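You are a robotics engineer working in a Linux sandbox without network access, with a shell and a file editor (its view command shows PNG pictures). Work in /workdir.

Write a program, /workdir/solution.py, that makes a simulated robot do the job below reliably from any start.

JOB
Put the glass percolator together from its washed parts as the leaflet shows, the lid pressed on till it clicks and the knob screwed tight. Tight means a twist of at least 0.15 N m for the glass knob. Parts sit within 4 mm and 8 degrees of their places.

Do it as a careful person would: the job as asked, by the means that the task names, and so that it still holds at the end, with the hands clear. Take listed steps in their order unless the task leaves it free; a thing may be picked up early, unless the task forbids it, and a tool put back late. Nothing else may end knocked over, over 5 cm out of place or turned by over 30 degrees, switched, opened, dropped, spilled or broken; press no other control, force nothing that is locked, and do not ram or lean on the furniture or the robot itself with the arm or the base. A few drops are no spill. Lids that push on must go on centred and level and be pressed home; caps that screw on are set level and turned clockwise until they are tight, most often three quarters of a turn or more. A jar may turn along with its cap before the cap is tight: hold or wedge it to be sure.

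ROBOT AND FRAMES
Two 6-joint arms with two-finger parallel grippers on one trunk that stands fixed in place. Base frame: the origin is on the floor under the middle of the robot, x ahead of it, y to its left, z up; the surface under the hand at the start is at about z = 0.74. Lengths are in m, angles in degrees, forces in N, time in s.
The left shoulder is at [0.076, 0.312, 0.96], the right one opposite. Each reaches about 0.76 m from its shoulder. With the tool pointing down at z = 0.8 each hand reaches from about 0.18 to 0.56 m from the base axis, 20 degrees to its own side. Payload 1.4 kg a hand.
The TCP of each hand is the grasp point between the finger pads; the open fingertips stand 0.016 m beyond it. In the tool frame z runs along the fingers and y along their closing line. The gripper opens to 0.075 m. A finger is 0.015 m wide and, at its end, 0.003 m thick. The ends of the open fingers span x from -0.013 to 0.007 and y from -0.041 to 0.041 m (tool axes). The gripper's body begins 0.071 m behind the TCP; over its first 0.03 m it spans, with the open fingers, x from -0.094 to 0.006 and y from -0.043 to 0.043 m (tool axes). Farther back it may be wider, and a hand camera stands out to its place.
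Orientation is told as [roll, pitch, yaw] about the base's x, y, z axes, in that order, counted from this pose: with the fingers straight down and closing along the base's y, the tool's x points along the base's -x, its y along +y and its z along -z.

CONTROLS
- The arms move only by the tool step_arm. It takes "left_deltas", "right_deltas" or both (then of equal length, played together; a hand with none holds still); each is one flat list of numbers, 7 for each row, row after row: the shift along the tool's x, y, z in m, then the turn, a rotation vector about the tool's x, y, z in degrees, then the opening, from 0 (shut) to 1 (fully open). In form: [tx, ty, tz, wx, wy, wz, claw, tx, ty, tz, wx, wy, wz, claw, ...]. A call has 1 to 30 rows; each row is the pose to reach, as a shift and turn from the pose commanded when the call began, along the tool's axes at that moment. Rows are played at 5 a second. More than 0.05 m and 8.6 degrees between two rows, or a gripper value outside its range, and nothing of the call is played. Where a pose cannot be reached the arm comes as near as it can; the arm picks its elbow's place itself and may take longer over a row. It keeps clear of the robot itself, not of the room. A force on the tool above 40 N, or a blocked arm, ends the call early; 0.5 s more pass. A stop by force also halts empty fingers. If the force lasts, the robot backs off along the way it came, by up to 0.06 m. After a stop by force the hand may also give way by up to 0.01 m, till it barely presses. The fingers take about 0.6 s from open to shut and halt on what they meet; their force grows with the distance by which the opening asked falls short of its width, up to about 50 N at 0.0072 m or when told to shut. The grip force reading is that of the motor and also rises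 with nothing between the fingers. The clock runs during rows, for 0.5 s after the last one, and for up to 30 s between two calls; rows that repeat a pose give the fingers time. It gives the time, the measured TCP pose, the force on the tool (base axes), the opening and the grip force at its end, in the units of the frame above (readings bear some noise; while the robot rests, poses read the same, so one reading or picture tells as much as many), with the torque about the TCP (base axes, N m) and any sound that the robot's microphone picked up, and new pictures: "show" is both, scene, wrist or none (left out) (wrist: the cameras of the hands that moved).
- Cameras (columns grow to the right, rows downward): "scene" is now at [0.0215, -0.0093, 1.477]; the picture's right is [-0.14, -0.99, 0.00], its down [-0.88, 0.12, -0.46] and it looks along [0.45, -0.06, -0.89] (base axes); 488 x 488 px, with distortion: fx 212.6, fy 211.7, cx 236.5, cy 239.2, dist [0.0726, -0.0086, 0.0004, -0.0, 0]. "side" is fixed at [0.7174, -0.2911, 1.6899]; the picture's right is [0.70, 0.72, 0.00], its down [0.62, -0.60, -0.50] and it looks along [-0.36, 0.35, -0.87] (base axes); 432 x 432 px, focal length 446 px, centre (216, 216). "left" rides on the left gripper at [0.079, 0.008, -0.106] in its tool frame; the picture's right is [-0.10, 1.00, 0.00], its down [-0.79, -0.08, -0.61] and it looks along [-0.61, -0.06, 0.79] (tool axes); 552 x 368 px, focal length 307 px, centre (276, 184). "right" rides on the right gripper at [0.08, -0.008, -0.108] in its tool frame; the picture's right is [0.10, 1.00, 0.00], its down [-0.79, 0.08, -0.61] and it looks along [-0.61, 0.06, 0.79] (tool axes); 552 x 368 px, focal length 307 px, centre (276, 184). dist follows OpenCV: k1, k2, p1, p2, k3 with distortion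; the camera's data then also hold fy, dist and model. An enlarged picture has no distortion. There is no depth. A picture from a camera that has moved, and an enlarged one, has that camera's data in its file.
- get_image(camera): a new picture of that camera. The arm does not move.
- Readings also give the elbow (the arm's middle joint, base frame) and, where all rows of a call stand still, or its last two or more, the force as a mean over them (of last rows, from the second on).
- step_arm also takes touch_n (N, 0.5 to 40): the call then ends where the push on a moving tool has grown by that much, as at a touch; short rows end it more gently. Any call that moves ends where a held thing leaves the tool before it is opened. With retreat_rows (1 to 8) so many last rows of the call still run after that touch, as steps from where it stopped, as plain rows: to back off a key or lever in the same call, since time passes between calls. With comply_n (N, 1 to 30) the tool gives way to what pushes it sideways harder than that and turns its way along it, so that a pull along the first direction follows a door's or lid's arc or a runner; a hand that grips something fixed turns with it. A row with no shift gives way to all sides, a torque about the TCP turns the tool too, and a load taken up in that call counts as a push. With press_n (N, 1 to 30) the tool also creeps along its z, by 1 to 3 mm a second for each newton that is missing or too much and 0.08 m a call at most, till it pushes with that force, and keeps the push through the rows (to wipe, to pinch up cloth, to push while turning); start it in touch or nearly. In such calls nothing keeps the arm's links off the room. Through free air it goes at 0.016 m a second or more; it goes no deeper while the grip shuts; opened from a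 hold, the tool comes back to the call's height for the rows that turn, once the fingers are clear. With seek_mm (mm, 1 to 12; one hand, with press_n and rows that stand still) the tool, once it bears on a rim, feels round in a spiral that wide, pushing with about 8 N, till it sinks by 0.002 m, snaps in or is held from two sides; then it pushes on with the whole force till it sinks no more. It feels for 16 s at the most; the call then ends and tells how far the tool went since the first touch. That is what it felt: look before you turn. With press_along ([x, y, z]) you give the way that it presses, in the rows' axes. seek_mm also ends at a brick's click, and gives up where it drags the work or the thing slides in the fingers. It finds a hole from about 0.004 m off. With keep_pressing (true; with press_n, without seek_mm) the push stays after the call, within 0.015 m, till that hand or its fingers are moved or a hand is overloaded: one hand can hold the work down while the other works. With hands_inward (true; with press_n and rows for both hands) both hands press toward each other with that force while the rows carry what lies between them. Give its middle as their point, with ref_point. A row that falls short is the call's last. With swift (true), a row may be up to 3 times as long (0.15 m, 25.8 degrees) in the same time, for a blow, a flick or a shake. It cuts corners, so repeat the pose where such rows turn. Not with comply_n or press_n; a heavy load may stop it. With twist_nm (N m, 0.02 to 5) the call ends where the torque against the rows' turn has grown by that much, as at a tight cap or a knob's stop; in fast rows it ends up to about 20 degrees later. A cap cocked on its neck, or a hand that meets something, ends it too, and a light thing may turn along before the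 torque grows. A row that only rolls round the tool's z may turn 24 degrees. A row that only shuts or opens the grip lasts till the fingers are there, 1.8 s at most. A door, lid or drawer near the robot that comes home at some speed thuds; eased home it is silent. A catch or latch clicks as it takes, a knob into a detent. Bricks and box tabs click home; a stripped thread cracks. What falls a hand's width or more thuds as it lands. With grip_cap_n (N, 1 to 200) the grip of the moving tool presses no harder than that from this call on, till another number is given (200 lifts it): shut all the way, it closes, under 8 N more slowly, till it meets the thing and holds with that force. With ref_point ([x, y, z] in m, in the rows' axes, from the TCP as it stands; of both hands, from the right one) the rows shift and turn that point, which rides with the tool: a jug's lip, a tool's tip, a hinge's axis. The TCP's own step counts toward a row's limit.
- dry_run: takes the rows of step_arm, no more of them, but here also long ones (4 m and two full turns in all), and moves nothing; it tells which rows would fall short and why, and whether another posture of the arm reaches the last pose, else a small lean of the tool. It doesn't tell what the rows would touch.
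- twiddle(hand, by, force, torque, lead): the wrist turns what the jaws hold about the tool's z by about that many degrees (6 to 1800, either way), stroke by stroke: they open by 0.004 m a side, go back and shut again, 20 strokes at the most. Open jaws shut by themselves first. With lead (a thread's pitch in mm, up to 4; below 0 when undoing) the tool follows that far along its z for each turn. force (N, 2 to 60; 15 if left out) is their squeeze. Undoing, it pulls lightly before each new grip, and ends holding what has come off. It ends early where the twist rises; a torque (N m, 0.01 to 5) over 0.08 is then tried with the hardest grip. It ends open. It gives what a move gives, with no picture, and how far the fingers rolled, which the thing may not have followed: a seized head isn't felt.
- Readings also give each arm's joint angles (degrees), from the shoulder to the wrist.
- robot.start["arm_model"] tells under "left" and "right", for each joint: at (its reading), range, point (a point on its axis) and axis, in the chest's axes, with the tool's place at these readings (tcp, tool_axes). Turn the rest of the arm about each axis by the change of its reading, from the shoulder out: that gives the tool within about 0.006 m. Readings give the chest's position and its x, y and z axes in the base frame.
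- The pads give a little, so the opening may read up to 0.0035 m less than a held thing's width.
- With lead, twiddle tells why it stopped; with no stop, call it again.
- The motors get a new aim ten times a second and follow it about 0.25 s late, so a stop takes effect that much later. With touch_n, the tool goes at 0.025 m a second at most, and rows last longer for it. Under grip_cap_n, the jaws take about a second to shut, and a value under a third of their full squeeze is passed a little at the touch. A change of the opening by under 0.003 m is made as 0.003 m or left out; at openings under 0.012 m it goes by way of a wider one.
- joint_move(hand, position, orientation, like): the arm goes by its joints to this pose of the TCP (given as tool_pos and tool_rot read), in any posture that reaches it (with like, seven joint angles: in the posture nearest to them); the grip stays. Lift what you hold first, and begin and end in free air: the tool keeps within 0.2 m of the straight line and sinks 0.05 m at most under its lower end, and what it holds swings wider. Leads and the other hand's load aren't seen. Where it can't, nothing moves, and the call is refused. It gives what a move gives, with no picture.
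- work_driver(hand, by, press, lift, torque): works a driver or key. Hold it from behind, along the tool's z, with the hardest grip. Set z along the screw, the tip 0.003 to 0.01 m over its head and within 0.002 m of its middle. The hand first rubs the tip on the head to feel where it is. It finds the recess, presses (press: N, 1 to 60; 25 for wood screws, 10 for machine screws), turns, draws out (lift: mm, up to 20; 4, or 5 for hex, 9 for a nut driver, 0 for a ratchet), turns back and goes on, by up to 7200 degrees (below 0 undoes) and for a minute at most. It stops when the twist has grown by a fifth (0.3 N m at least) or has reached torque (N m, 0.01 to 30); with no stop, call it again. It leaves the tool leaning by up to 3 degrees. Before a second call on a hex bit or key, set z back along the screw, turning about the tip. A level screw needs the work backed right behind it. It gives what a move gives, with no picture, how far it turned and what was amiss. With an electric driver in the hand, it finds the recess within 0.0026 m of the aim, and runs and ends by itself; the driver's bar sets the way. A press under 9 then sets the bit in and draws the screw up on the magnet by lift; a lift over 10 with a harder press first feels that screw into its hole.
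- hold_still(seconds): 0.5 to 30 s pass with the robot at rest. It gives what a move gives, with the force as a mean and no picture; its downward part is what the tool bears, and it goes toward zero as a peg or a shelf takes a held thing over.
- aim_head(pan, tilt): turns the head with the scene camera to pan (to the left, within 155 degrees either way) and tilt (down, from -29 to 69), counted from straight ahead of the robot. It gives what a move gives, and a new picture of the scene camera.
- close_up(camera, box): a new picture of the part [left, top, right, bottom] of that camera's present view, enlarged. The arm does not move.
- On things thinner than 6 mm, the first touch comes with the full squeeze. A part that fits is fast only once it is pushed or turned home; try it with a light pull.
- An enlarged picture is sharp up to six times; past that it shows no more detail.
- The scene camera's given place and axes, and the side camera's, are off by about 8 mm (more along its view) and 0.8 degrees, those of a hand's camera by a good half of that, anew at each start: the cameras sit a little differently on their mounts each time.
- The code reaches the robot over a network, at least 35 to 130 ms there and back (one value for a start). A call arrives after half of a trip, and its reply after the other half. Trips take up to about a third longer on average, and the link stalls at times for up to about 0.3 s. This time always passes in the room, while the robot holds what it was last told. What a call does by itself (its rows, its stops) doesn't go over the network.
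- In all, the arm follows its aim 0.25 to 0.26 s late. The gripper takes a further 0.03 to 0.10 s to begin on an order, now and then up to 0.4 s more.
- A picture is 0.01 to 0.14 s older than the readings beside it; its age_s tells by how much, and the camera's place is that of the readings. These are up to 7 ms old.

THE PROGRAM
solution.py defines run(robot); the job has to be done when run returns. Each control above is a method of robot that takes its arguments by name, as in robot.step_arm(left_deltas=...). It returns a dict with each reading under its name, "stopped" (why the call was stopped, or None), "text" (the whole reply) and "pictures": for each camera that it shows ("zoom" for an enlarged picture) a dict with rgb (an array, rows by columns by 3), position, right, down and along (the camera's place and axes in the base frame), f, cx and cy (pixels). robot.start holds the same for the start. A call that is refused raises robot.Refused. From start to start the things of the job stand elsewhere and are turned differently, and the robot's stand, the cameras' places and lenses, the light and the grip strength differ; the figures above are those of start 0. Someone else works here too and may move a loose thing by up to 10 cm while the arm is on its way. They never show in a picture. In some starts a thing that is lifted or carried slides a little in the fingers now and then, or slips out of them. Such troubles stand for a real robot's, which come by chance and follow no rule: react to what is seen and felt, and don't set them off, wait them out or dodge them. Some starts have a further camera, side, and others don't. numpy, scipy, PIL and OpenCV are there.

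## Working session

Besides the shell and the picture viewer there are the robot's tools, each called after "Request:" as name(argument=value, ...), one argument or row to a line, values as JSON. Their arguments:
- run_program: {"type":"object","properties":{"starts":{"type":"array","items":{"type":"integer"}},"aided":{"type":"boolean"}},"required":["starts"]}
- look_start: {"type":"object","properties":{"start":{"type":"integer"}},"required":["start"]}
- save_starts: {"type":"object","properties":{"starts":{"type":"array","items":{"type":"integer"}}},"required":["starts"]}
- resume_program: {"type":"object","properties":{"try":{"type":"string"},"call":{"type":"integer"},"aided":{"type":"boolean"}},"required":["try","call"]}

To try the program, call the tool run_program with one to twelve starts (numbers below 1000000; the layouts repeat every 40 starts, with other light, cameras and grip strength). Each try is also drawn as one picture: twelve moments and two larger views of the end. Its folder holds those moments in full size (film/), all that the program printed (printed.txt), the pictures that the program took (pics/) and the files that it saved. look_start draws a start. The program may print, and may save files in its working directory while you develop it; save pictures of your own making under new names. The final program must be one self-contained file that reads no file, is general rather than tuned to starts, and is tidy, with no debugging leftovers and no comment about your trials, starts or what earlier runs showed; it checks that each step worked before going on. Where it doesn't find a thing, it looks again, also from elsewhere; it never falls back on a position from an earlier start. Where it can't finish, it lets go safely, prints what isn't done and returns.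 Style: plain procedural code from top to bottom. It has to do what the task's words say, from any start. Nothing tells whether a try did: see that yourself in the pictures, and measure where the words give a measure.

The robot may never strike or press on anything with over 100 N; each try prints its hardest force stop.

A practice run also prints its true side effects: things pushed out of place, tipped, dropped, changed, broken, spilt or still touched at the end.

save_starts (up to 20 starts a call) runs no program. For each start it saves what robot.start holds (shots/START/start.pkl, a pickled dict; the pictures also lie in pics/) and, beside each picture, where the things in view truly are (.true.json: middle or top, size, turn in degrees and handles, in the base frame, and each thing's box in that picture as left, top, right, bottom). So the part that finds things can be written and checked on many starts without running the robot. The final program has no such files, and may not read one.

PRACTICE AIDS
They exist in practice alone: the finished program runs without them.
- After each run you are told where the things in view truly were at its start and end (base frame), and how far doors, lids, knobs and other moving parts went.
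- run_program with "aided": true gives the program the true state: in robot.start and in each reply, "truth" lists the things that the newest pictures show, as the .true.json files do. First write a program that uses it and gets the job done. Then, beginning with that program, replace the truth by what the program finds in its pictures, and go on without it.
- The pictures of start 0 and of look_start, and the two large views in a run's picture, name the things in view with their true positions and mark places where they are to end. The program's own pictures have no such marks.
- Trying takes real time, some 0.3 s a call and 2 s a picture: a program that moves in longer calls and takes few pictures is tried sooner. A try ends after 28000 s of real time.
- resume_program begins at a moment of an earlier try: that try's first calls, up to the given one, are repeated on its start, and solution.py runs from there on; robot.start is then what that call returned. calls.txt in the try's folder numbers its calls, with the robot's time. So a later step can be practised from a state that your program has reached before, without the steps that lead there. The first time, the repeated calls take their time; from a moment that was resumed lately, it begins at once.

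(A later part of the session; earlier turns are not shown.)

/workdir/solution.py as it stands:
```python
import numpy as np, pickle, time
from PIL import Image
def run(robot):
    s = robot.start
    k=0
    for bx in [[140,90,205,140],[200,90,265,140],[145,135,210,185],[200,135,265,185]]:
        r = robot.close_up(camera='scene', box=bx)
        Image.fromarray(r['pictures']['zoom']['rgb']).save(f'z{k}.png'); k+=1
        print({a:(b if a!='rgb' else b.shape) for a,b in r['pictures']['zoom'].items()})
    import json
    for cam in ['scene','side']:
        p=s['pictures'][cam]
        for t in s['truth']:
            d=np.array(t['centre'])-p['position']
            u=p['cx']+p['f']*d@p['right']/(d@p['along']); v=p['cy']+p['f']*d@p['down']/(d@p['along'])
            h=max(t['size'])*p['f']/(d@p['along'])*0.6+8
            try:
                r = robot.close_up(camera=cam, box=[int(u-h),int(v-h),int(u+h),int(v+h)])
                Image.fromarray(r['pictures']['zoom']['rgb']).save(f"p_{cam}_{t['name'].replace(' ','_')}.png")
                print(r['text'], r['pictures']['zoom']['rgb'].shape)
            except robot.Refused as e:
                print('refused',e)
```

Request:
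run_program(
  starts=[4],
  aided=true,
)

```text
start 4: the program ran to its end; ended at 5 s after 26 calls; force stops 0; side effects: none; picture: runs/004_start4/film.png
truly, at the start (base frame, m): percolator pot middle [0.404, -0.108, 0.806], turned 115.0 degrees; pump stem middle [0.501, 0.248, 0.811], turned -145.0 degrees; basket spring middle [0.477, 0.184, 0.749], turned 28.0 degrees; brass collar middle [0.614, 0.113, 0.744], turned -98.0 degrees; coffee basket middle [0.461, -0.354, 0.758], turned -25.0 degrees; mesh filter middle [0.58, -0.495, 0.75], turned 136.0 degrees; spreader plate middle [0.544, 0.011, 0.748], turned 111.0 degrees; sealing ring middle [0.332, 0.061, 0.762], turned -88.0 degrees; pot lid middle [0.575, -0.229, 0.756], turned 69.0 degrees; glass knob middle [0.381, -0.474, 0.754], turned -82.0 degrees; draining board middle [0.33, 0.111, 0.75], turned -88.0 degrees
truly, at the end (base frame, m): percolator pot middle [0.404, -0.108, 0.806], turned 115.0 degrees; pump stem middle [0.501, 0.248, 0.811], turned -145.0 degrees; basket spring middle [0.477, 0.184, 0.749], turned 28.0 degrees; brass collar middle [0.614, 0.113, 0.744], turned -98.0 degrees; coffee basket middle [0.461, -0.354, 0.758], turned -25.0 degrees; mesh filter middle [0.58, -0.495, 0.75], turned 136.0 degrees; spreader plate middle [0.544, 0.011, 0.748], turned 111.0 degrees; sealing ring middle [0.332, 0.061, 0.762], turned -88.0 degrees; pot lid middle [0.575, -0.229, 0.756], turned 69.0 degrees; glass knob middle [0.381, -0.474, 0.754], turned -82.0 degrees; draining board middle [0.33, 0.111, 0.75], turned -88.0 degrees
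{'position': array([ 0.0227, -0.0106,  1.4783]), 'right': array([-0.1518, -0.9884,  0.    ]), 'down': array([-0.8711,  0.1338, -0.4726]), 'along': array([ 0.4671, -0.0717, -0.8813]), 'f': 1666.7, 'cx': 722.4, 'cy': 1174.8, 'age_s': 0.037, 'rgb': (488, 488, 3)}
{'position': array([ 0.0227, -0.0106,  1.4783]), 'right': array([-0.1519, -0.9884,  0.    ]), 'down': array([-0.8711,  0.1339, -0.4726]), 'along': array([ 0.4671, -0.0718, -0.8813]), 'f': 1654.6, 'cx': 273.9, 'cy': 1172.5, 'age_s': 0.016, 'rgb': (488, 488, 3)}
{'position': array([ 0.0227, -0.0106,  1.4783]), 'right': array([-0.1519, -0.9884,  0.    ]), 'down': array([-0.8711,  0.1339, -0.4726]), 'along': array([ 0.4671, -0.0718, -0.8813]), 'f': 1654.6, 'cx': 687.1, 'cy': 840.7, 'age_s': 0.029, 'rgb': (488, 488, 3)}
{'position': array([ 0.0227, -0.0106,  1.4783]), 'right': array([-0.1519, -0.9884,  0.    ]), 'down': array([-0.8711,  0.1338, -0.4726]), 'along': array([ 0.4671, -0.0718, -0.8813]), 'f': 1636.8, 'cx': 273.9, 'cy': 836.9, 'age_s': 0.033, 'rgb': (488, 488, 3)}
6.77 times; it has an f, cx and cy of its own (488, 488, 3)
7.78 times; it has an f, cx and cy of its own (488, 488, 3)
16.63 times; it has an f, cx and cy of its own (488, 488, 3)
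16.63 times; it has an f, cx and cy of its own (488, 488, 3)
14.20 times; it has an f, cx and cy of its own (488, 488, 3)
16.16 times; it has an f, cx and cy of its own (488, 488, 3)
14.33 times; it has an f, cx and cy of its own (488, 488, 3)
16.24 times; it has an f, cx and cy of its own (488, 488, 3)
11.37 times; it has an f, cx and cy of its own (488, 488, 3)
16.63 times; it has an f, cx and cy of its own (488, 488, 3)
6.69 times; it has an f, cx and cy of its own (488, 488, 3)
3.86 times; it has an f, cx and cy of its own (432, 432, 3)
3.60 times; it has an f, cx and cy of its own (432, 432, 3)
15.43 times; it has an f, cx and cy of its own (432, 432, 3)
14.90 times; it has an f, cx and cy of its own (432, 432, 3)
9.39 times; it has an f, cx and cy of its own (432, 432, 3)
10.29 times; it has an f, cx and cy of its own (432, 432, 3)
8.15 times; it has an f, cx and cy of its own (432, 432, 3)
10.80 times; it has an f, cx and cy of its own (432, 432, 3)
6.45 times; it has an f, cx and cy of its own (432, 432, 3)
12.71 times; it has an f, cx and cy of its own (432, 432, 3)
3.60 times; it has an f, cx and cy of its own (432, 432, 3)
```

```bash
cd /workdir/runs/004_start4; python3 - <<'EOF'
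import numpy as np, glob
from PIL import Image
z=[np.array(Image.open(f'z{k}.png').resize((800,800),Image.LANCZOS)) for k in range(4)]
Image.fromarray(np.vstack([np.hstack(z[:2]),np.hstack(z[2:])])).save('/workdir/tmp/leaf.png')
fs=sorted(glob.glob('p_s*'))
ims=[np.array(Image.open(f).resize((320,320))) for f in fs]
while len(ims)%6: ims.append(ims[0]*0)
Image.fromarray(np.vstack([np.hstack(ims[i:i+6]) for i in range(0,len(ims),6)])).save('/workdir/tmp/parts.png')
print(fs)
EOF
```

```text
['p_scene_basket_spring.png', 'p_scene_brass_collar.png', 'p_scene_coffee_basket.png', 'p_scene_draining_board.png', 'p_scene_glass_knob.png', 'p_scene_mesh_filter.png', 'p_scene_percolator_pot.png', 'p_scene_pot_lid.png', 'p_scene_pump_stem.png', 'p_scene_sealing_ring.png', 'p_scene_spreader_plate.png', 'p_side_basket_spring.png', 'p_side_brass_collar.png', 'p_side_coffee_basket.png', 'p_side_draining_board.png', 'p_side_glass_knob.png', 'p_side_mesh_filter.png', 'p_side_percolator_pot.png', 'p_side_pot_lid.png', 'p_side_pump_stem.png', 'p_side_sealing_ring.png', 'p_side_spreader_plate.png']
```

View /workdir/tmp/leaf.png

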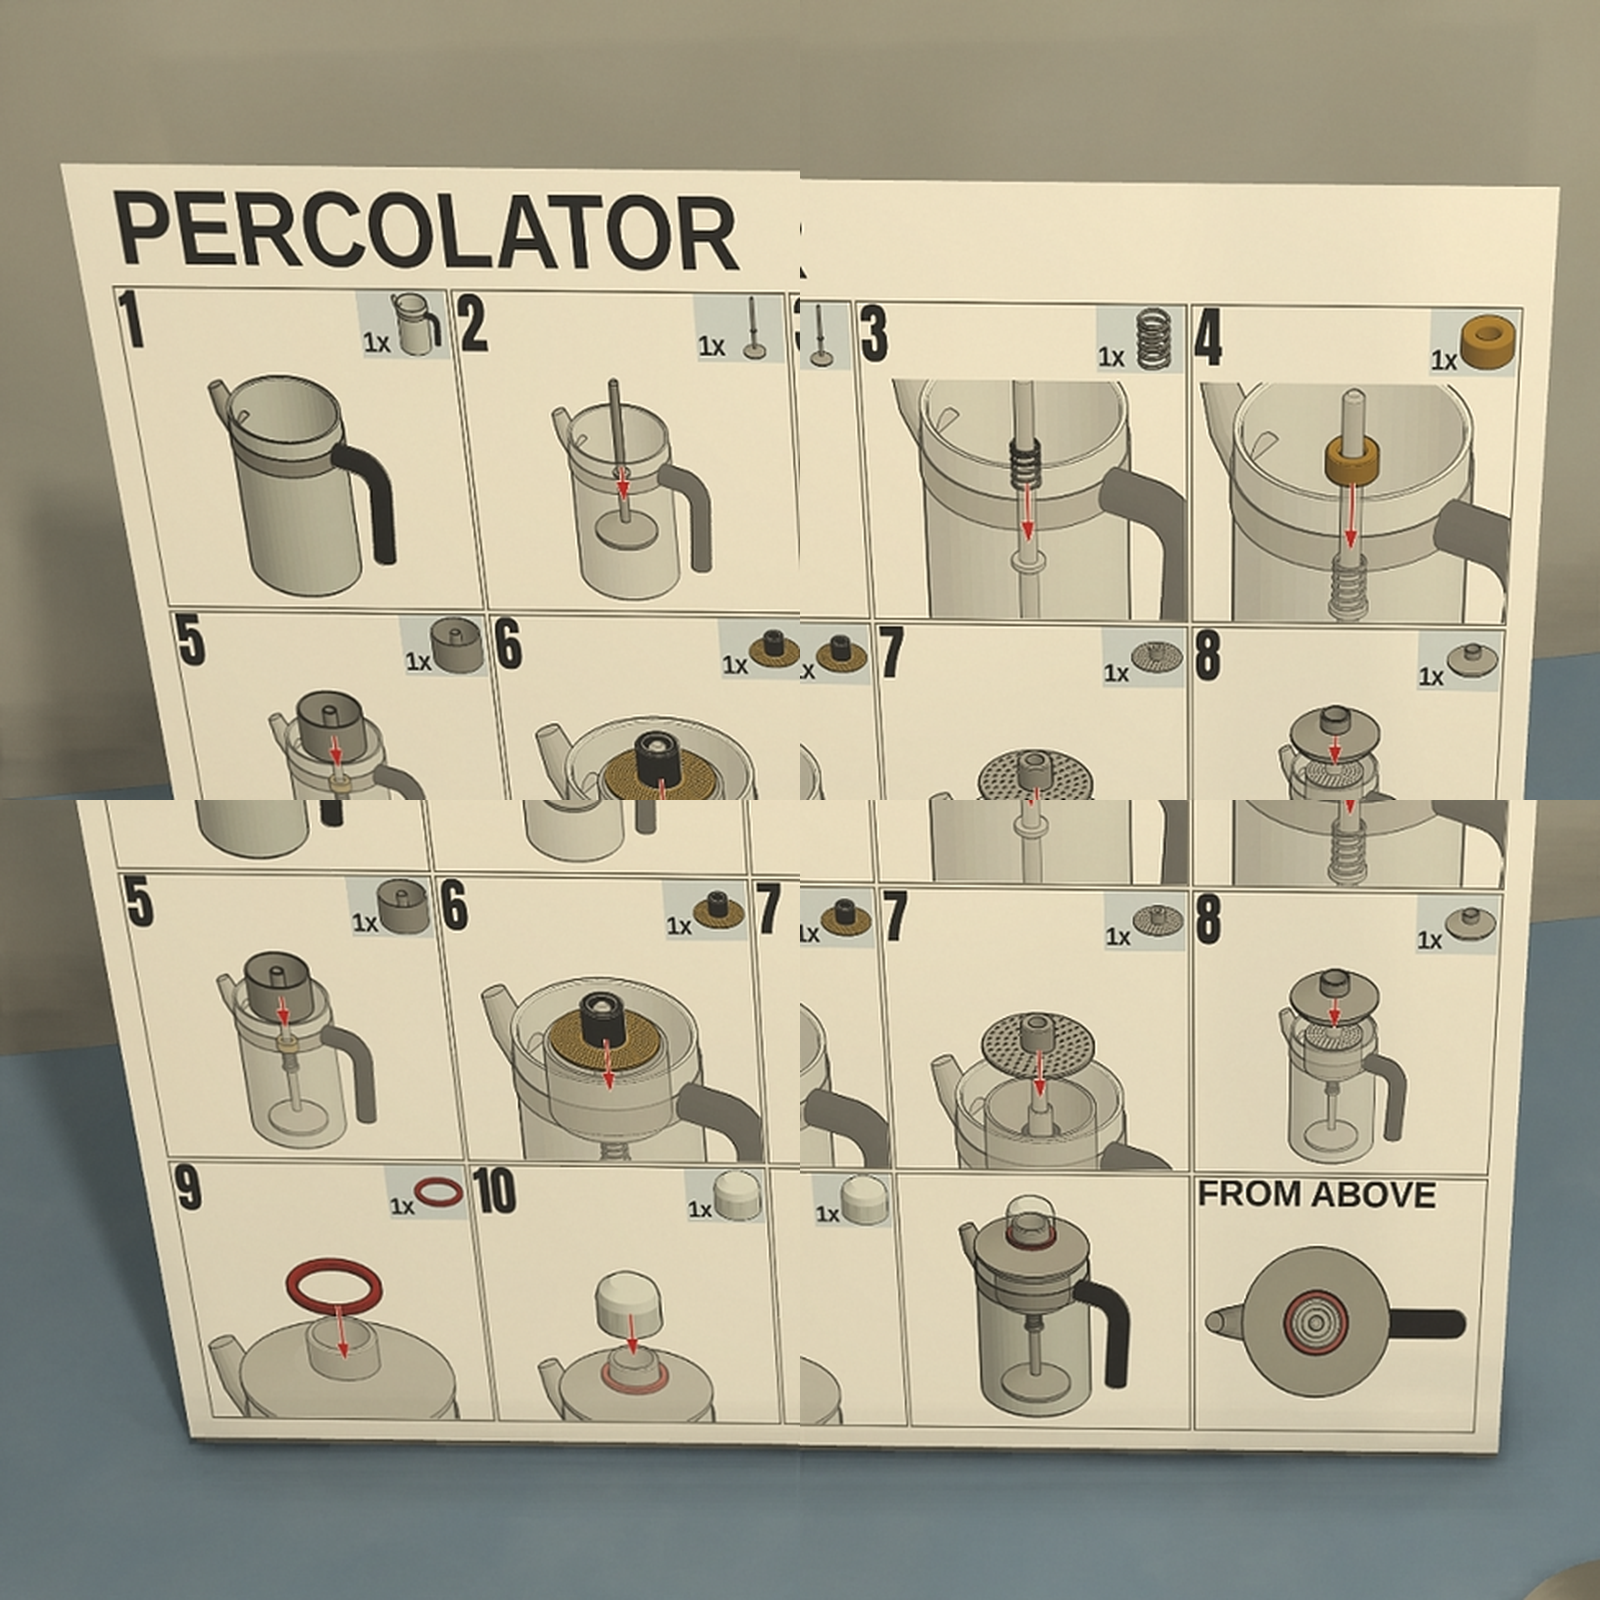

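View /workdir/tmp/parts.png

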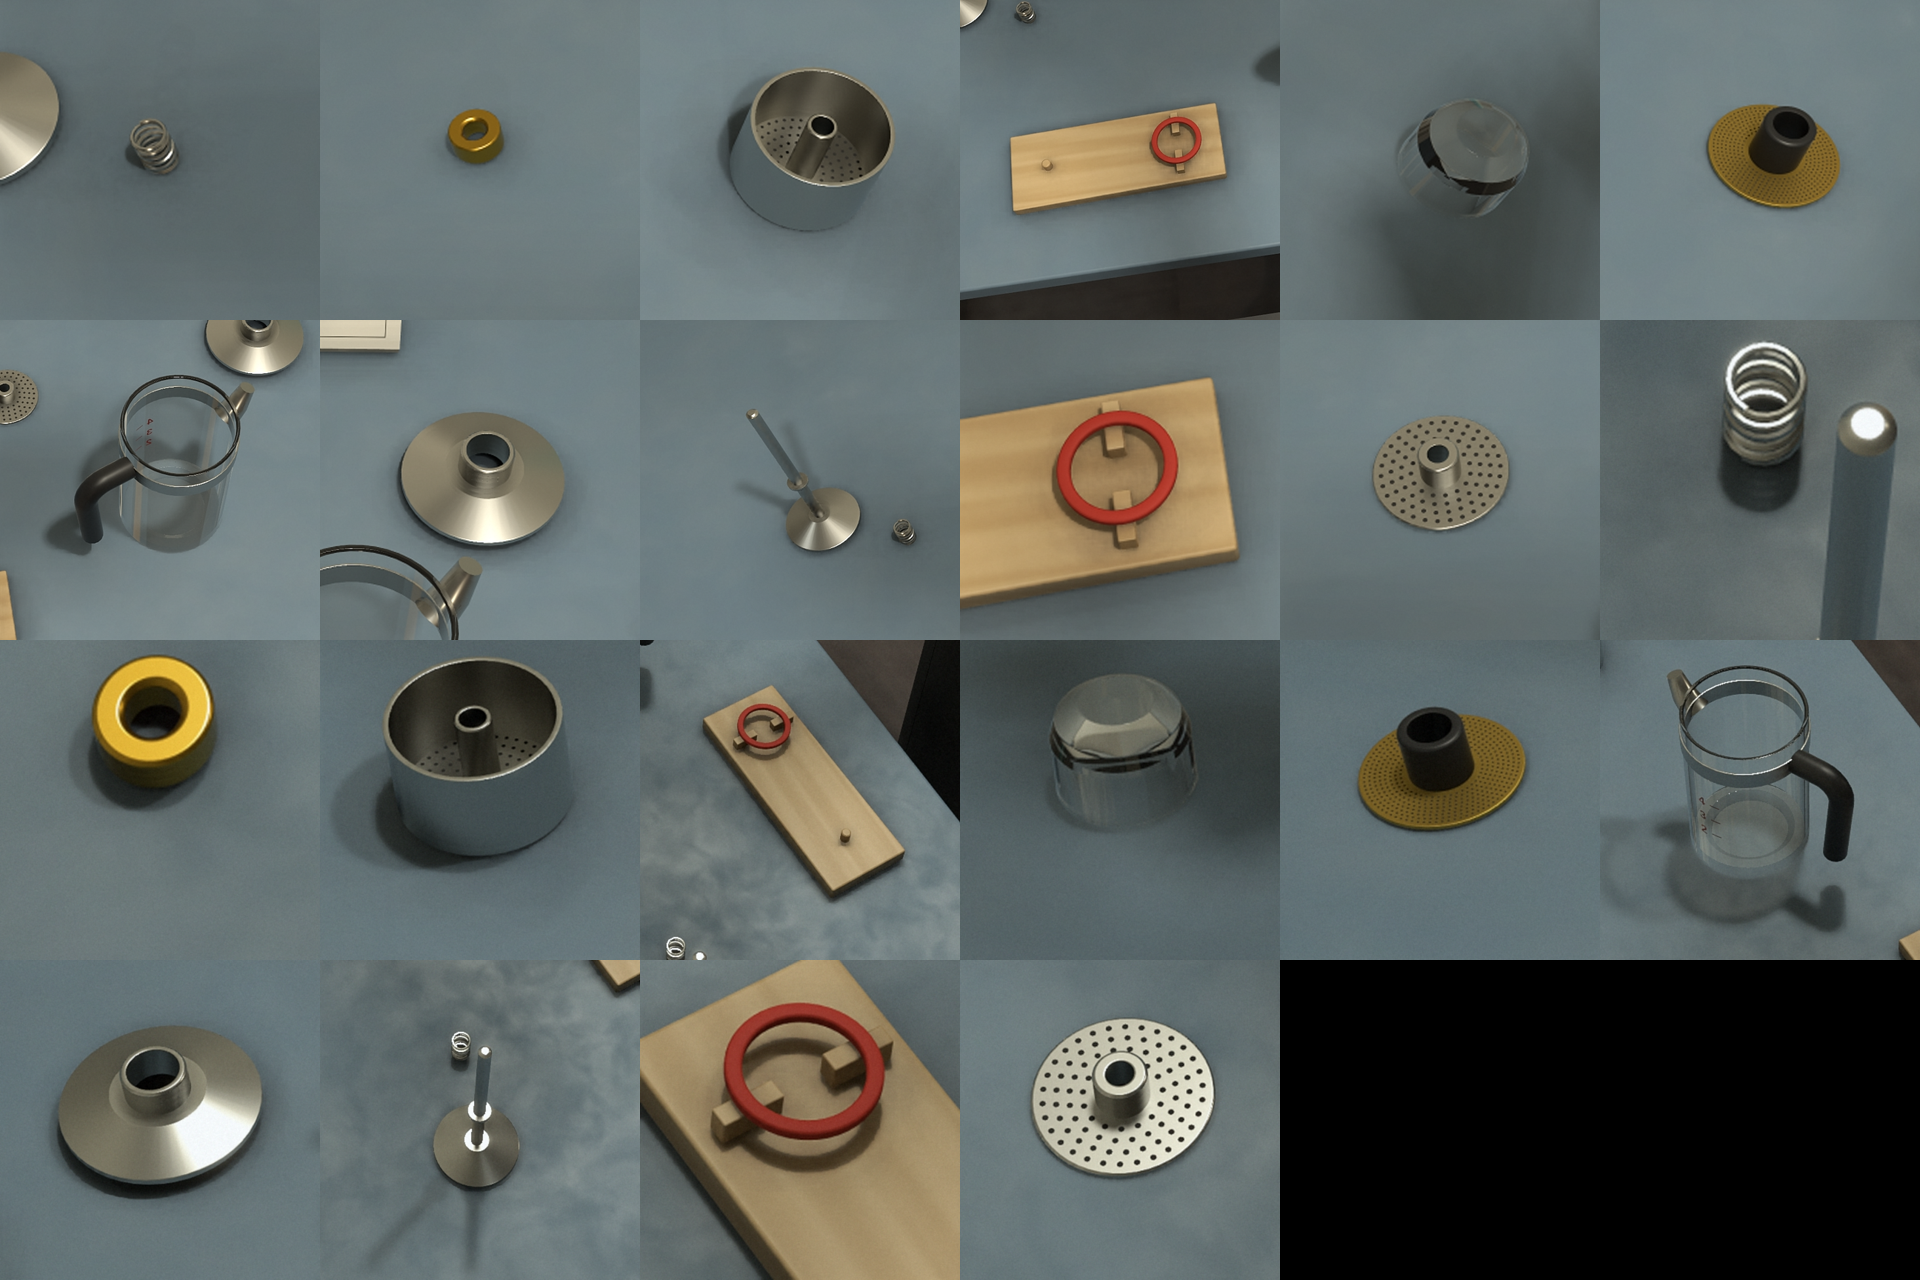

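```bash
cd /workdir; mkdir -p dev; cat > dev/kin.py <<'EOF'
import numpy as np, pickle
from scipy.spatial.transform import Rotation as Rot
DOWN=np.diag([-1.,1.,-1.])
def fk(m,q,chest=np.array([0,0,0.96])):
    R=np.eye(3); t=np.zeros(3); axes=[]; pts=[]
    for a,p,at,qi in zip(m['axis'],m['point'],m['at'],q):
        a=np.array(a);p=np.array(p)
        axes.append(R@a); pts.append(R@p+t+chest)
        if not a.any(): continue
        r=Rot.from_rotvec(a/np.linalg.norm(a)*np.radians(qi-at)).as_matrix()
        t=t+R@(p-r@p); R=R@r
    return R@np.array(m['tcp'])+t+chest, R@np.array(m['tool_axes']).T, np.array(axes), np.array(pts)
def ik(m,p,Rt,q0=None):
    q=np.array(m['at'] if q0 is None else q0,float); lo,hi=np.array(m['range']).T
    for it in range(60):
        pp,R,ax,pts=fk(m,q)
        e=np.r_[p-pp,0.2*Rot.from_matrix(Rt@R.T).as_rotvec()]
        if np.linalg.norm(e)<1e-4: return q,True
        J=np.vstack([np.cross(ax,pp-pts).T,0.2*ax.T])
        dq=J.T@np.linalg.solve(J@J.T+1e-4*np.eye(6),e)
        dq*=min(1,0.4/np.abs(dq).max())
        q=np.clip(q+np.degrees(dq),lo,hi)
    return q,False
def orient(yaw,pitch,roll=0):
    return Rot.from_euler('xyz',[roll,pitch,yaw],degrees=True).as_matrix()@DOWN
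if __name__=='__main__':
    st=pickle.load(open('shots/0/start.pkl','rb')); m=st['arm_model']['left']
    print(np.array(m['tool_axes']).T, orient(0.8,0.5,0.1))
    for pitch in [0,-10,-20,-30,-40]:
      for z in [0.75,0.80,0.88,0.92,0.96,1.0]:
        ok=[r for r in np.arange(0.1,0.8,0.01) if ik(m,np.array([0.06+r,0.3,z]),orient(0,pitch))[1]]
        print(pitch,z,(round(min(ok),2),round(max(ok),2)) if ok else None)
    import json,glob
    for s in range(28):
        T={}
        for f in glob.glob(f'shots/{s}/pics/*.true.json'):
            for t in json.load(open(f))['things']: T[t['name']]=t
        print(s,' '.join(f"{n.split()[-1][:4]}:{np.hypot(t['centre'][0]-.06,t['centre'][1]-.3):.2f}/{np.hypot(t['centre'][0]-.06,t['centre'][1]+.3):.2f}"+('*' if t['tilt'] or (t['foot_top_z'][0]>0.741 and 'ring'!=n[-4:] ) or (n=='basket spring' and t['foot_top_z'][0]>0.741) else '') for n,t in T.items() if n not in('leaflet','draining board')))
EOF
python3 dev/kin.py
```

```text
[[-0.9999 -0.014  -0.0081]
 [-0.014   0.9999  0.0011]
 [ 0.0081  0.0012 -1.    ]] [[-0.99986445 -0.01394693 -0.00875004]
 [-0.01396165  0.99990121  0.00162332]
 [ 0.00872654  0.00174526 -0.9999604 ]]
0 0.75 (np.float64(0.1), np.float64(0.49))
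0 0.8 (np.float64(0.1), np.float64(0.48))
0 0.88 (np.float64(0.1), np.float64(0.46))
0 0.92 (np.float64(0.1), np.float64(0.44))
0 0.96 (np.float64(0.1), np.float64(0.4))
0 1.0 (np.float64(0.1), np.float64(0.35))
-10 0.75 (np.float64(0.1), np.float64(0.53))
-10 0.8 (np.float64(0.1), np.float64(0.52))
-10 0.88 (np.float64(0.1), np.float64(0.5))
-10 0.92 (np.float64(0.1), np.float64(0.49))
-10 0.96 (np.float64(0.1), np.float64(0.46))
-10 1.0 (np.float64(0.1), np.float64(0.43))
-20 0.75 (np.float64(0.14), np.float64(0.57))
-20 0.8 (np.float64(0.1), np.float64(0.57))
-20 0.88 (np.float64(0.1), np.float64(0.55))
-20 0.92 (np.float64(0.1), np.float64(0.53))
-20 0.96 (np.float64(0.1), np.float64(0.51))
-20 1.0 (np.float64(0.1), np.float64(0.49))
-30 0.75 (np.float64(0.19), np.float64(0.61))
-30 0.8 (np.float64(0.15), np.float64(0.61))
-30 0.88 (np.float64(0.1), np.float64(0.59))
-30 0.92 (np.float64(0.1), np.float64(0.58))
-30 0.96 (np.float64(0.1), np.float64(0.56))
-30 1.0 (np.float64(0.1), np.float64(0.54))
-40 0.75 (np.float64(0.23), np.float64(0.65))
-40 0.8 (np.float64(0.21), np.float64(0.65))
-40 0.88 (np.float64(0.1), np.float64(0.63))
-40 0.92 (np.float64(0.1), np.float64(0.62))
-40 0.96 (np.float64(0.1), np.float64(0.61))
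-40 1.0 (np.float64(0.1), np.float64(0.59))
0 pot:0.43/0.46 stem:0.39/0.57 spri:0.22/0.58 coll:0.12/0.61 bask:0.69/0.48 filt:0.69/0.34 plat:0.49/0.79 ring:0.29/0.64 lid:0.58/0.25 knob:0.70/0.24
1 pot:0.49/0.51 stem:0.34/0.38 spri:0.35/0.72 coll:0.39/0.58 bask:0.70/0.45 filt:0.47/0.29 plat:0.48/0.76 ring:0.30/0.60 lid:0.70/0.34 knob:0.58/0.44
2 pot:0.48/0.49 stem:0.57/0.68 spri:0.55/0.73 coll:0.38/0.71 bask:0.57/0.43 filt:0.74/0.38 plat:0.72/0.66 ring:0.40/0.55 lid:0.70/0.46 knob:0.86/0.49
3 pot:0.50/0.34 stem:0.49/0.78 spri:0.36/0.69 coll:0.29/0.73 bask:0.68/0.45 filt:0.57/0.65 plat:0.29/0.45 ring:0.45/0.59 lid:0.84/0.52 knob:0.73/0.53
4 pot:0.53/0.39 stem:0.44/0.70 spri:0.43/0.64 coll:0.58/0.69 bask:0.77/0.40 filt:0.95/0.56 plat:0.56/0.58 ring:0.36/0.45 lid:0.74/0.52 knob:0.84/0.37
5 pot:0.53/0.41 stem:0.50/0.73 spri:0.43/0.79 coll:0.32/0.47 bask:0.64/0.60 filt:0.76/0.43 plat:0.41/0.52 ring:0.38/0.63 lid:0.77/0.55 knob:0.64/0.25
6 pot:0.55/0.45 stem:0.47/0.69 spri:0.43/0.50 coll:0.40/0.42 bask:0.76/0.47 filt:0.47/0.37 plat:0.57/0.74 ring:0.27/0.60 lid:0.66/0.32 knob:0.62/0.53
7 pot:0.53/0.42 stem:0.48/0.28 spri:0.27/0.50 coll:0.47/0.68 bask:0.56/0.56 filt:0.83/0.49 plat:0.39/0.36 ring:0.40/0.53 lid:0.69/0.33 knob:0.75/0.53
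8 pot:0.60/0.36 stem:0.44/0.42 spri:0.29/0.66 coll:0.49/0.70 bask:0.75/0.37 filt:0.49/0.25 plat:0.43/0.66 ring:0.37/0.48 lid:0.67/0.18 knob:0.87/0.35
9 pot:0.43/0.49 stem:0.51/0.89 spri:0.47/0.75 coll:0.46/0.66 bask:0.71/0.55 filt:0.77/0.40 plat:0.40/0.70 ring:0.25/0.59 lid:0.53/0.28 knob:0.57/0.57
10 pot:0.50/0.47 stem:0.15/0.59 spri:0.31/0.86 coll:0.32/0.70 bask:0.47/0.62 filt:0.66/0.75 plat:0.47/0.77 ring:0.17/0.71 lid:0.28/0.59 knob:0.67/0.82
11 pot:0.39/0.55 stem:0.57/0.68 spri:0.32/0.71* coll:0.53/0.91 bask:0.67/0.37 filt:0.69/0.53 plat:0.49/0.75 ring:0.31/0.67 lid:0.55/0.49 knob:0.77/0.43
12 pot:0.65/0.46 stem:0.52/0.30 spri:0.47/0.56 coll:0.57/0.66 bask:0.60/0.28 filt:0.80/0.48 plat:0.46/0.43 ring:0.33/0.49 lid:0.75/0.27 knob:0.83/0.39
13 pot:0.55/0.49 stem:0.44/0.71 spri:0.37/0.49 coll:0.48/0.61 bask:0.92/0.42 filt:0.75/0.35 plat:0.57/0.69 ring:0.32/0.53 lid:0.63/0.35 knob:0.82/0.36
14 pot:0.44/0.47 stem:0.22/0.48 spri:0.40/0.76 coll:0.38/0.84 bask:0.40/0.35 filt:0.64/0.50 plat:0.39/0.60 ring:0.29/0.57 lid:0.56/0.21 knob:0.67/0.21
15 pot:0.53/0.48 stem:0.25/0.44 spri:0.30/0.71 coll:0.53/0.35* bask:0.63/0.39 filt:0.75/0.36 plat:0.53/0.31 ring:0.33/0.56 lid:0.64/0.22 knob:0.40/0.29
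16 pot:0.57/0.49 stem:0.38/0.35 spri:0.39/0.60 coll:0.26/0.46 bask:0.92/0.48 filt:0.72/0.39 plat:0.45/0.70 ring:0.38/0.50 lid:0.49/0.30 knob:0.64/0.20
17 pot:0.35/0.44 stem:0.41/0.84 spri:0.32/0.73 coll:0.50/0.56 bask:0.79/0.49 filt:0.49/0.34 plat:0.17/0.58 ring:0.26/0.63 lid:0.63/0.41 knob:0.54/0.16
18 pot:0.33/0.45 stem:0.46/0.55 spri:0.37/0.57 coll:0.52/0.73 bask:0.64/0.50 filt:0.69/0.24 plat:0.55/0.67 ring:0.37/0.72 lid:0.54/0.40 knob:0.69/0.46
19 pot:0.49/0.49 stem:0.47/0.71 spri:0.35/0.75 coll:0.51/0.66 bask:0.61/0.35 filt:0.75/0.42 plat:0.49/0.81 ring:0.30/0.56 lid:0.70/0.30 knob:0.83/0.46
20 pot:0.55/0.39 stem:0.67/0.57 spri:0.55/0.72 coll:0.72/0.76 bask:0.84/0.46 filt:0.74/0.45 plat:0.59/0.59 ring:0.39/0.42 lid:0.69/0.29 knob:0.82/0.36
21 pot:0.52/0.44 stem:0.59/0.62 spri:0.34/0.64 coll:0.46/0.53 bask:0.65/0.51 filt:0.75/0.33 plat:0.27/0.49 ring:0.37/0.51 lid:0.55/0.26 knob:0.65/0.40
22 pot:0.47/0.48 stem:0.38/0.38 spri:0.52/0.73* coll:0.38/0.61 bask:0.62/0.45 filt:0.75/0.46 plat:0.49/0.69 ring:0.24/0.42 lid:0.69/0.17 knob:0.78/0.32
23 pot:0.64/0.50 stem:0.62/0.60 spri:0.40/0.77 coll:0.53/0.55 bask:0.65/0.38 filt:0.89/0.72 plat:0.39/0.53 ring:0.48/0.69 lid:0.81/0.51 knob:0.47/0.44
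24 pot:0.58/0.42 stem:0.53/0.19 spri:0.25/0.50 coll:0.47/0.63 bask:0.75/0.43 filt:0.85/0.42 plat:0.46/0.27 ring:0.43/0.48 lid:0.76/0.25 knob:0.92/0.37
25 pot:0.47/0.78 stem:0.55/0.58 spri:0.47/0.59 coll:0.23/0.69 bask:0.48/0.28 filt:0.77/0.52 plat:0.24/0.59 ring:0.32/0.63 lid:0.39/0.42 knob:0.69/0.38 bag:1.06/0.77
26 pot:0.66/0.36 stem:0.62/0.60 spri:0.43/0.69* coll:0.54/0.70 bask:0.61/0.46 filt:0.72/0.52 plat:0.46/0.68 ring:0.34/0.52 lid:0.84/0.41 knob:0.86/0.53
27 pot:0.56/0.45 stem:0.51/0.65 spri:0.24/0.57 coll:0.25/0.62 bask:0.44/0.55 filt:0.79/0.48 plat:0.49/0.74 ring:0.36/0.61 lid:0.58/0.26 knob:0.68/0.23
```

```bash
cd /workdir; cat > dev/explib.py <<'EOF'
import numpy as np, pickle, time
from PIL import Image
from scipy.spatial.transform import Rotation as Rot
DOWN=np.diag([-1.,1.,-1.])
S={}
LOG=[]
def orient(yaw,pitch,roll=0):
    return Rot.from_euler('xyz',[roll,pitch,yaw],degrees=True).as_matrix()@DOWN
def pose(h):
    r=S['r']; e=r[h+'_tool_rot']
    return np.array(r[h+'_tool_pos']), orient(e[2],e[1],e[0])
def init(robot):
    S['robot']=robot; S['r']=robot.start
    S['cmd']={h:pose(h) for h in('left','right')}; S['claw']={'left':1.,'right':1.}
def keep(r,tag=''):
    if 'clock' in r: S['r']=r
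    LOG.append((tag,{k:v for k,v in r.items()},{k:v for k,v in S['r'].items() if k not in('pictures','truth','text')},dict(S['cmd'])))
    return r
def goto(h,p,R=None,claw=None,step=0.03,hold=0,tag='',**kw):
    p0,R0=S['cmd'][h]
    R=R0 if R is None else R
    claw=S['claw'][h] if claw is None else claw
    d=R0.T@(np.array(p)-p0); w=np.degrees(Rot.from_matrix(R0.T@R).as_rotvec())
    n=int(max(1,np.ceil(np.linalg.norm(d)/step),np.ceil(np.linalg.norm(w)/7)))
    rows=[[*(d*k/n),*(w*k/n),claw] for k in range(1,n+1)]
    rows+=[rows[-1]]*hold
    S['cmd'][h]=(np.array(p),R); S['claw'][h]=claw
    return keep(S['robot'].step_arm(**{h+'_deltas':[float(x) for r in rows for x in r]},**kw),tag)
def show(h,tag=''):
    p,R=pose(h); pc,Rc=S['cmd'][h]
    print(tag,'t',S['r']['clock'],'err mm',np.round((p-pc)*1000,1),'deg',np.round(np.degrees(Rot.from_matrix(R@Rc.T).as_rotvec()),1),'F',S['r'][h+'_contact_force'],'q',S['r'][h+'_joint angles'],S['r']['stopped'])
def img(cam,tag=''):
    return keep(S['robot'].get_image(camera=cam),tag)['pictures'][cam]
def zoom(cam,box,tag=''):
    return keep(S['robot'].close_up(camera=cam,box=[float(b) for b in box]),tag)['pictures']['zoom']
def dump():
    pickle.dump(LOG,open('log.pkl','wb'))
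def radial(h,p):
    s=np.array([0.06,0.3 if h=='left' else -0.3]); d=np.array(p[:2])-s
    return np.degrees(np.arctan2(d[1],d[0]))
EOF
cat dev/explib.py > solution.py; cat >> solution.py <<'EOF'
def run(robot):
    init(robot)
    h='left'
    t=time.time()
    print(robot.dry_run(left_deltas=[-0.5,0,0,0,0,0,1]))
    P=np.array([0.40,0.2,0.95])
    goto(h,P,orient(radial(h,P),-20)); show(h,'arrive')
    print(time.time()-t)
    keep(robot.hold_still(seconds=1)); show(h,'still')
    for ax in range(3):
        for sgn,n in ((1,8),(-1,14),(1,6)):
            for k in range(n):
                P=P.copy(); P[ax]+=sgn*0.001
                goto(h,P); show(h,f'ax{ax} {sgn} {np.round(pose(h)[0]*1000,1)}')
    print(time.time()-t)
    r=robot.get_image(camera='left'); print(r.keys(), r['text'])
    print(time.time()-t)
    r=robot.close_up(camera='left',box=[230,150,322,211.3]); print(r.keys(), r['text'],{a:(b if a!='rgb' else b.shape) for a,b in r['pictures']['zoom'].items()})
    print(time.time()-t)
    r=robot.close_up(camera='left',box=[230,150,330,250]); print(r.keys(), r['text'],{a:(b if a!='rgb' else b.shape) for a,b in r['pictures']['zoom'].items()})
    dump()
EOF
```

```text
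(no output)
```

Request:
run_program(
  starts=[4],
  aided=true,
)

```text
start 4: the program ran to its end; ended at 68 s after 90 calls; force stops 0; side effects: none; picture: runs/005_start4/film.png
truly, at the start (base frame, m): percolator pot middle [0.404, -0.108, 0.806], turned 115.0 degrees; pump stem middle [0.501, 0.248, 0.811], turned -145.0 degrees; basket spring middle [0.477, 0.184, 0.749], turned 28.0 degrees; brass collar middle [0.614, 0.113, 0.744], turned -98.0 degrees; coffee basket middle [0.461, -0.354, 0.758], turned -25.0 degrees; mesh filter middle [0.58, -0.495, 0.75], turned 136.0 degrees; spreader plate middle [0.544, 0.011, 0.748], turned 111.0 degrees; sealing ring middle [0.332, 0.061, 0.762], turned -88.0 degrees; pot lid middle [0.575, -0.229, 0.756], turned 69.0 degrees; glass knob middle [0.381, -0.474, 0.754], turned -82.0 degrees; draining board middle [0.33, 0.111, 0.75], turned -88.0 degrees
truly, at the end (base frame, m): percolator pot middle [0.404, -0.108, 0.806], turned 115.0 degrees; pump stem middle [0.501, 0.248, 0.811], turned -145.0 degrees; basket spring middle [0.477, 0.184, 0.749], turned 28.0 degrees; brass collar middle [0.614, 0.113, 0.744], turned -98.0 degrees; coffee basket middle [0.461, -0.354, 0.758], turned -25.0 degrees; mesh filter middle [0.58, -0.495, 0.75], turned 136.0 degrees; spreader plate middle [0.544, 0.011, 0.748], turned 111.0 degrees; sealing ring middle [0.332, 0.061, 0.762], turned -88.0 degrees; pot lid middle [0.575, -0.229, 0.756], turned 69.0 degrees; glass knob middle [0.381, -0.474, 0.754], turned -82.0 degrees; draining board middle [0.33, 0.111, 0.75], turned -88.0 degrees
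.1] t 60.5 err mm [-3.3 -1.4  0.1] deg [-0.4  1.  -0.2] F [-0.5, -0.6, 0.0] q [16.4, 9.6, 0.0, 101.1, 50.2, 89.3, 0.0] None
ax2 -1 [396.9 198.8 947.9] t 61.3 err mm [-3.1 -1.2  0.9] deg [-0.4  1.  -0.2] F [0.1, -0.4, 1.4] q [16.4, 9.6, 0.0, 101.1, 50.1, 89.3, 0.0] None
ax2 -1 [397.9 198.5 948.2] t 62.0 err mm [-2.1 -1.5  2.2] deg [-0.5  0.8 -0.2] F [1.2, -0.8, 0.4] q [16.4, 9.6, 0.0, 101.1, 49.9, 89.3, 0.0] None
ax2 -1 [398.6 198.2 948.3] t 62.8 err mm [-1.4 -1.8  3.3] deg [-0.5  0.7 -0.3] F [1.2, 0.0, 1.1] q [16.4, 9.6, 0.0, 101.1, 49.7, 89.3, 0.0] None
ax2 -1 [399.  197.8 948.3] t 63.6 err mm [-1.  -2.2  4.3] deg [-0.5  0.5 -0.3] F [0.8, -0.7, 0.7] q [16.5, 9.6, 0.0, 101.2, 49.5, 89.3, 0.0] None
ax2 1 [398.9 197.7 948.3] t 64.3 err mm [-1.1 -2.3  3.3] deg [-0.5  0.5 -0.3] F [1.2, -0.8, 1.4] q [16.5, 9.6, 0.0, 101.2, 49.5, 89.3, 0.0] None
ax2 1 [398.9 197.7 948.3] t 65.1 err mm [-1.1 -2.3  2.3] deg [-0.5  0.5 -0.3] F [0.9, 0.1, 1.0] q [16.5, 9.6, 0.0, 101.2, 49.5, 89.3, 0.0] None
ax2 1 [398.8 197.7 948.3] t 65.8 err mm [-1.2 -2.3  1.3] deg [-0.5  0.5 -0.3] F [-0.2, 0.1, 0.8] q [16.5, 9.6, 0.0, 101.2, 49.5, 89.3, 0.0] None
ax2 1 [398.8 197.7 948.3] t 66.6 err mm [-1.2 -2.3  0.3] deg [-0.5  0.6 -0.3] F [0.7, -0.8, -0.4] q [16.5, 9.6, 0.0, 101.2, 49.5, 89.3, 0.0] None
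ax2 1 [398.8 197.7 948.3] t 67.4 err mm [-1.2 -2.3 -0.7] deg [-0.5  0.6 -0.3] F [0.9, 0.0, -0.4] q [16.5, 9.6, 0.0, 101.2, 49.5, 89.3, 0.0] None
ax2 1 [398.8 197.7 948.3] t 68.1 err mm [-1.2 -2.3 -1.7] deg [-0.5  0.6 -0.3] F [0.9, 0.5, 0.4] q [16.5, 9.6, 0.0, 101.2, 49.5, 89.3, 0.0] None
29.92223572731018
dict_keys(['stopped', 'text', 'taken', 'truth', 'pictures']) taken
30.412220001220703
dict_keys(['stopped', 'text', '6.00 times; it has an f, cx and cy of its own', 'truth', 'pictures']) 6.00 times; it has an f, cx and cy of its own {'position': array([0.2942, 0.2371, 1.0231]), 'right': array([0.3738, 0.9272, 0.0229]), 'down': array([ 0.4935, -0.2199,  0.8415]), 'along': array([ 0.7853, -0.3033, -0.5398]), 'f': 1840.9, 'cx': 276.0, 'cy': 204.1, 'age_s': 0.044, 'rgb': (368, 552, 3)}
30.72058081626892
dict_keys(['stopped', 'text', '3.68 times; it has an f, cx and cy of its own', 'truth', 'pictures']) 3.68 times; it has an f, cx and cy of its own {'position': array([0.2942, 0.2371, 1.0231]), 'right': array([0.3738, 0.9272, 0.0229]), 'down': array([ 0.4935, -0.2199,  0.8415]), 'along': array([ 0.7853, -0.3033, -0.5398]), 'f': 1129.1, 'cx': 261.3, 'cy': 125.1, 'age_s': 0.037, 'rgb': (368, 552, 3)}
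```

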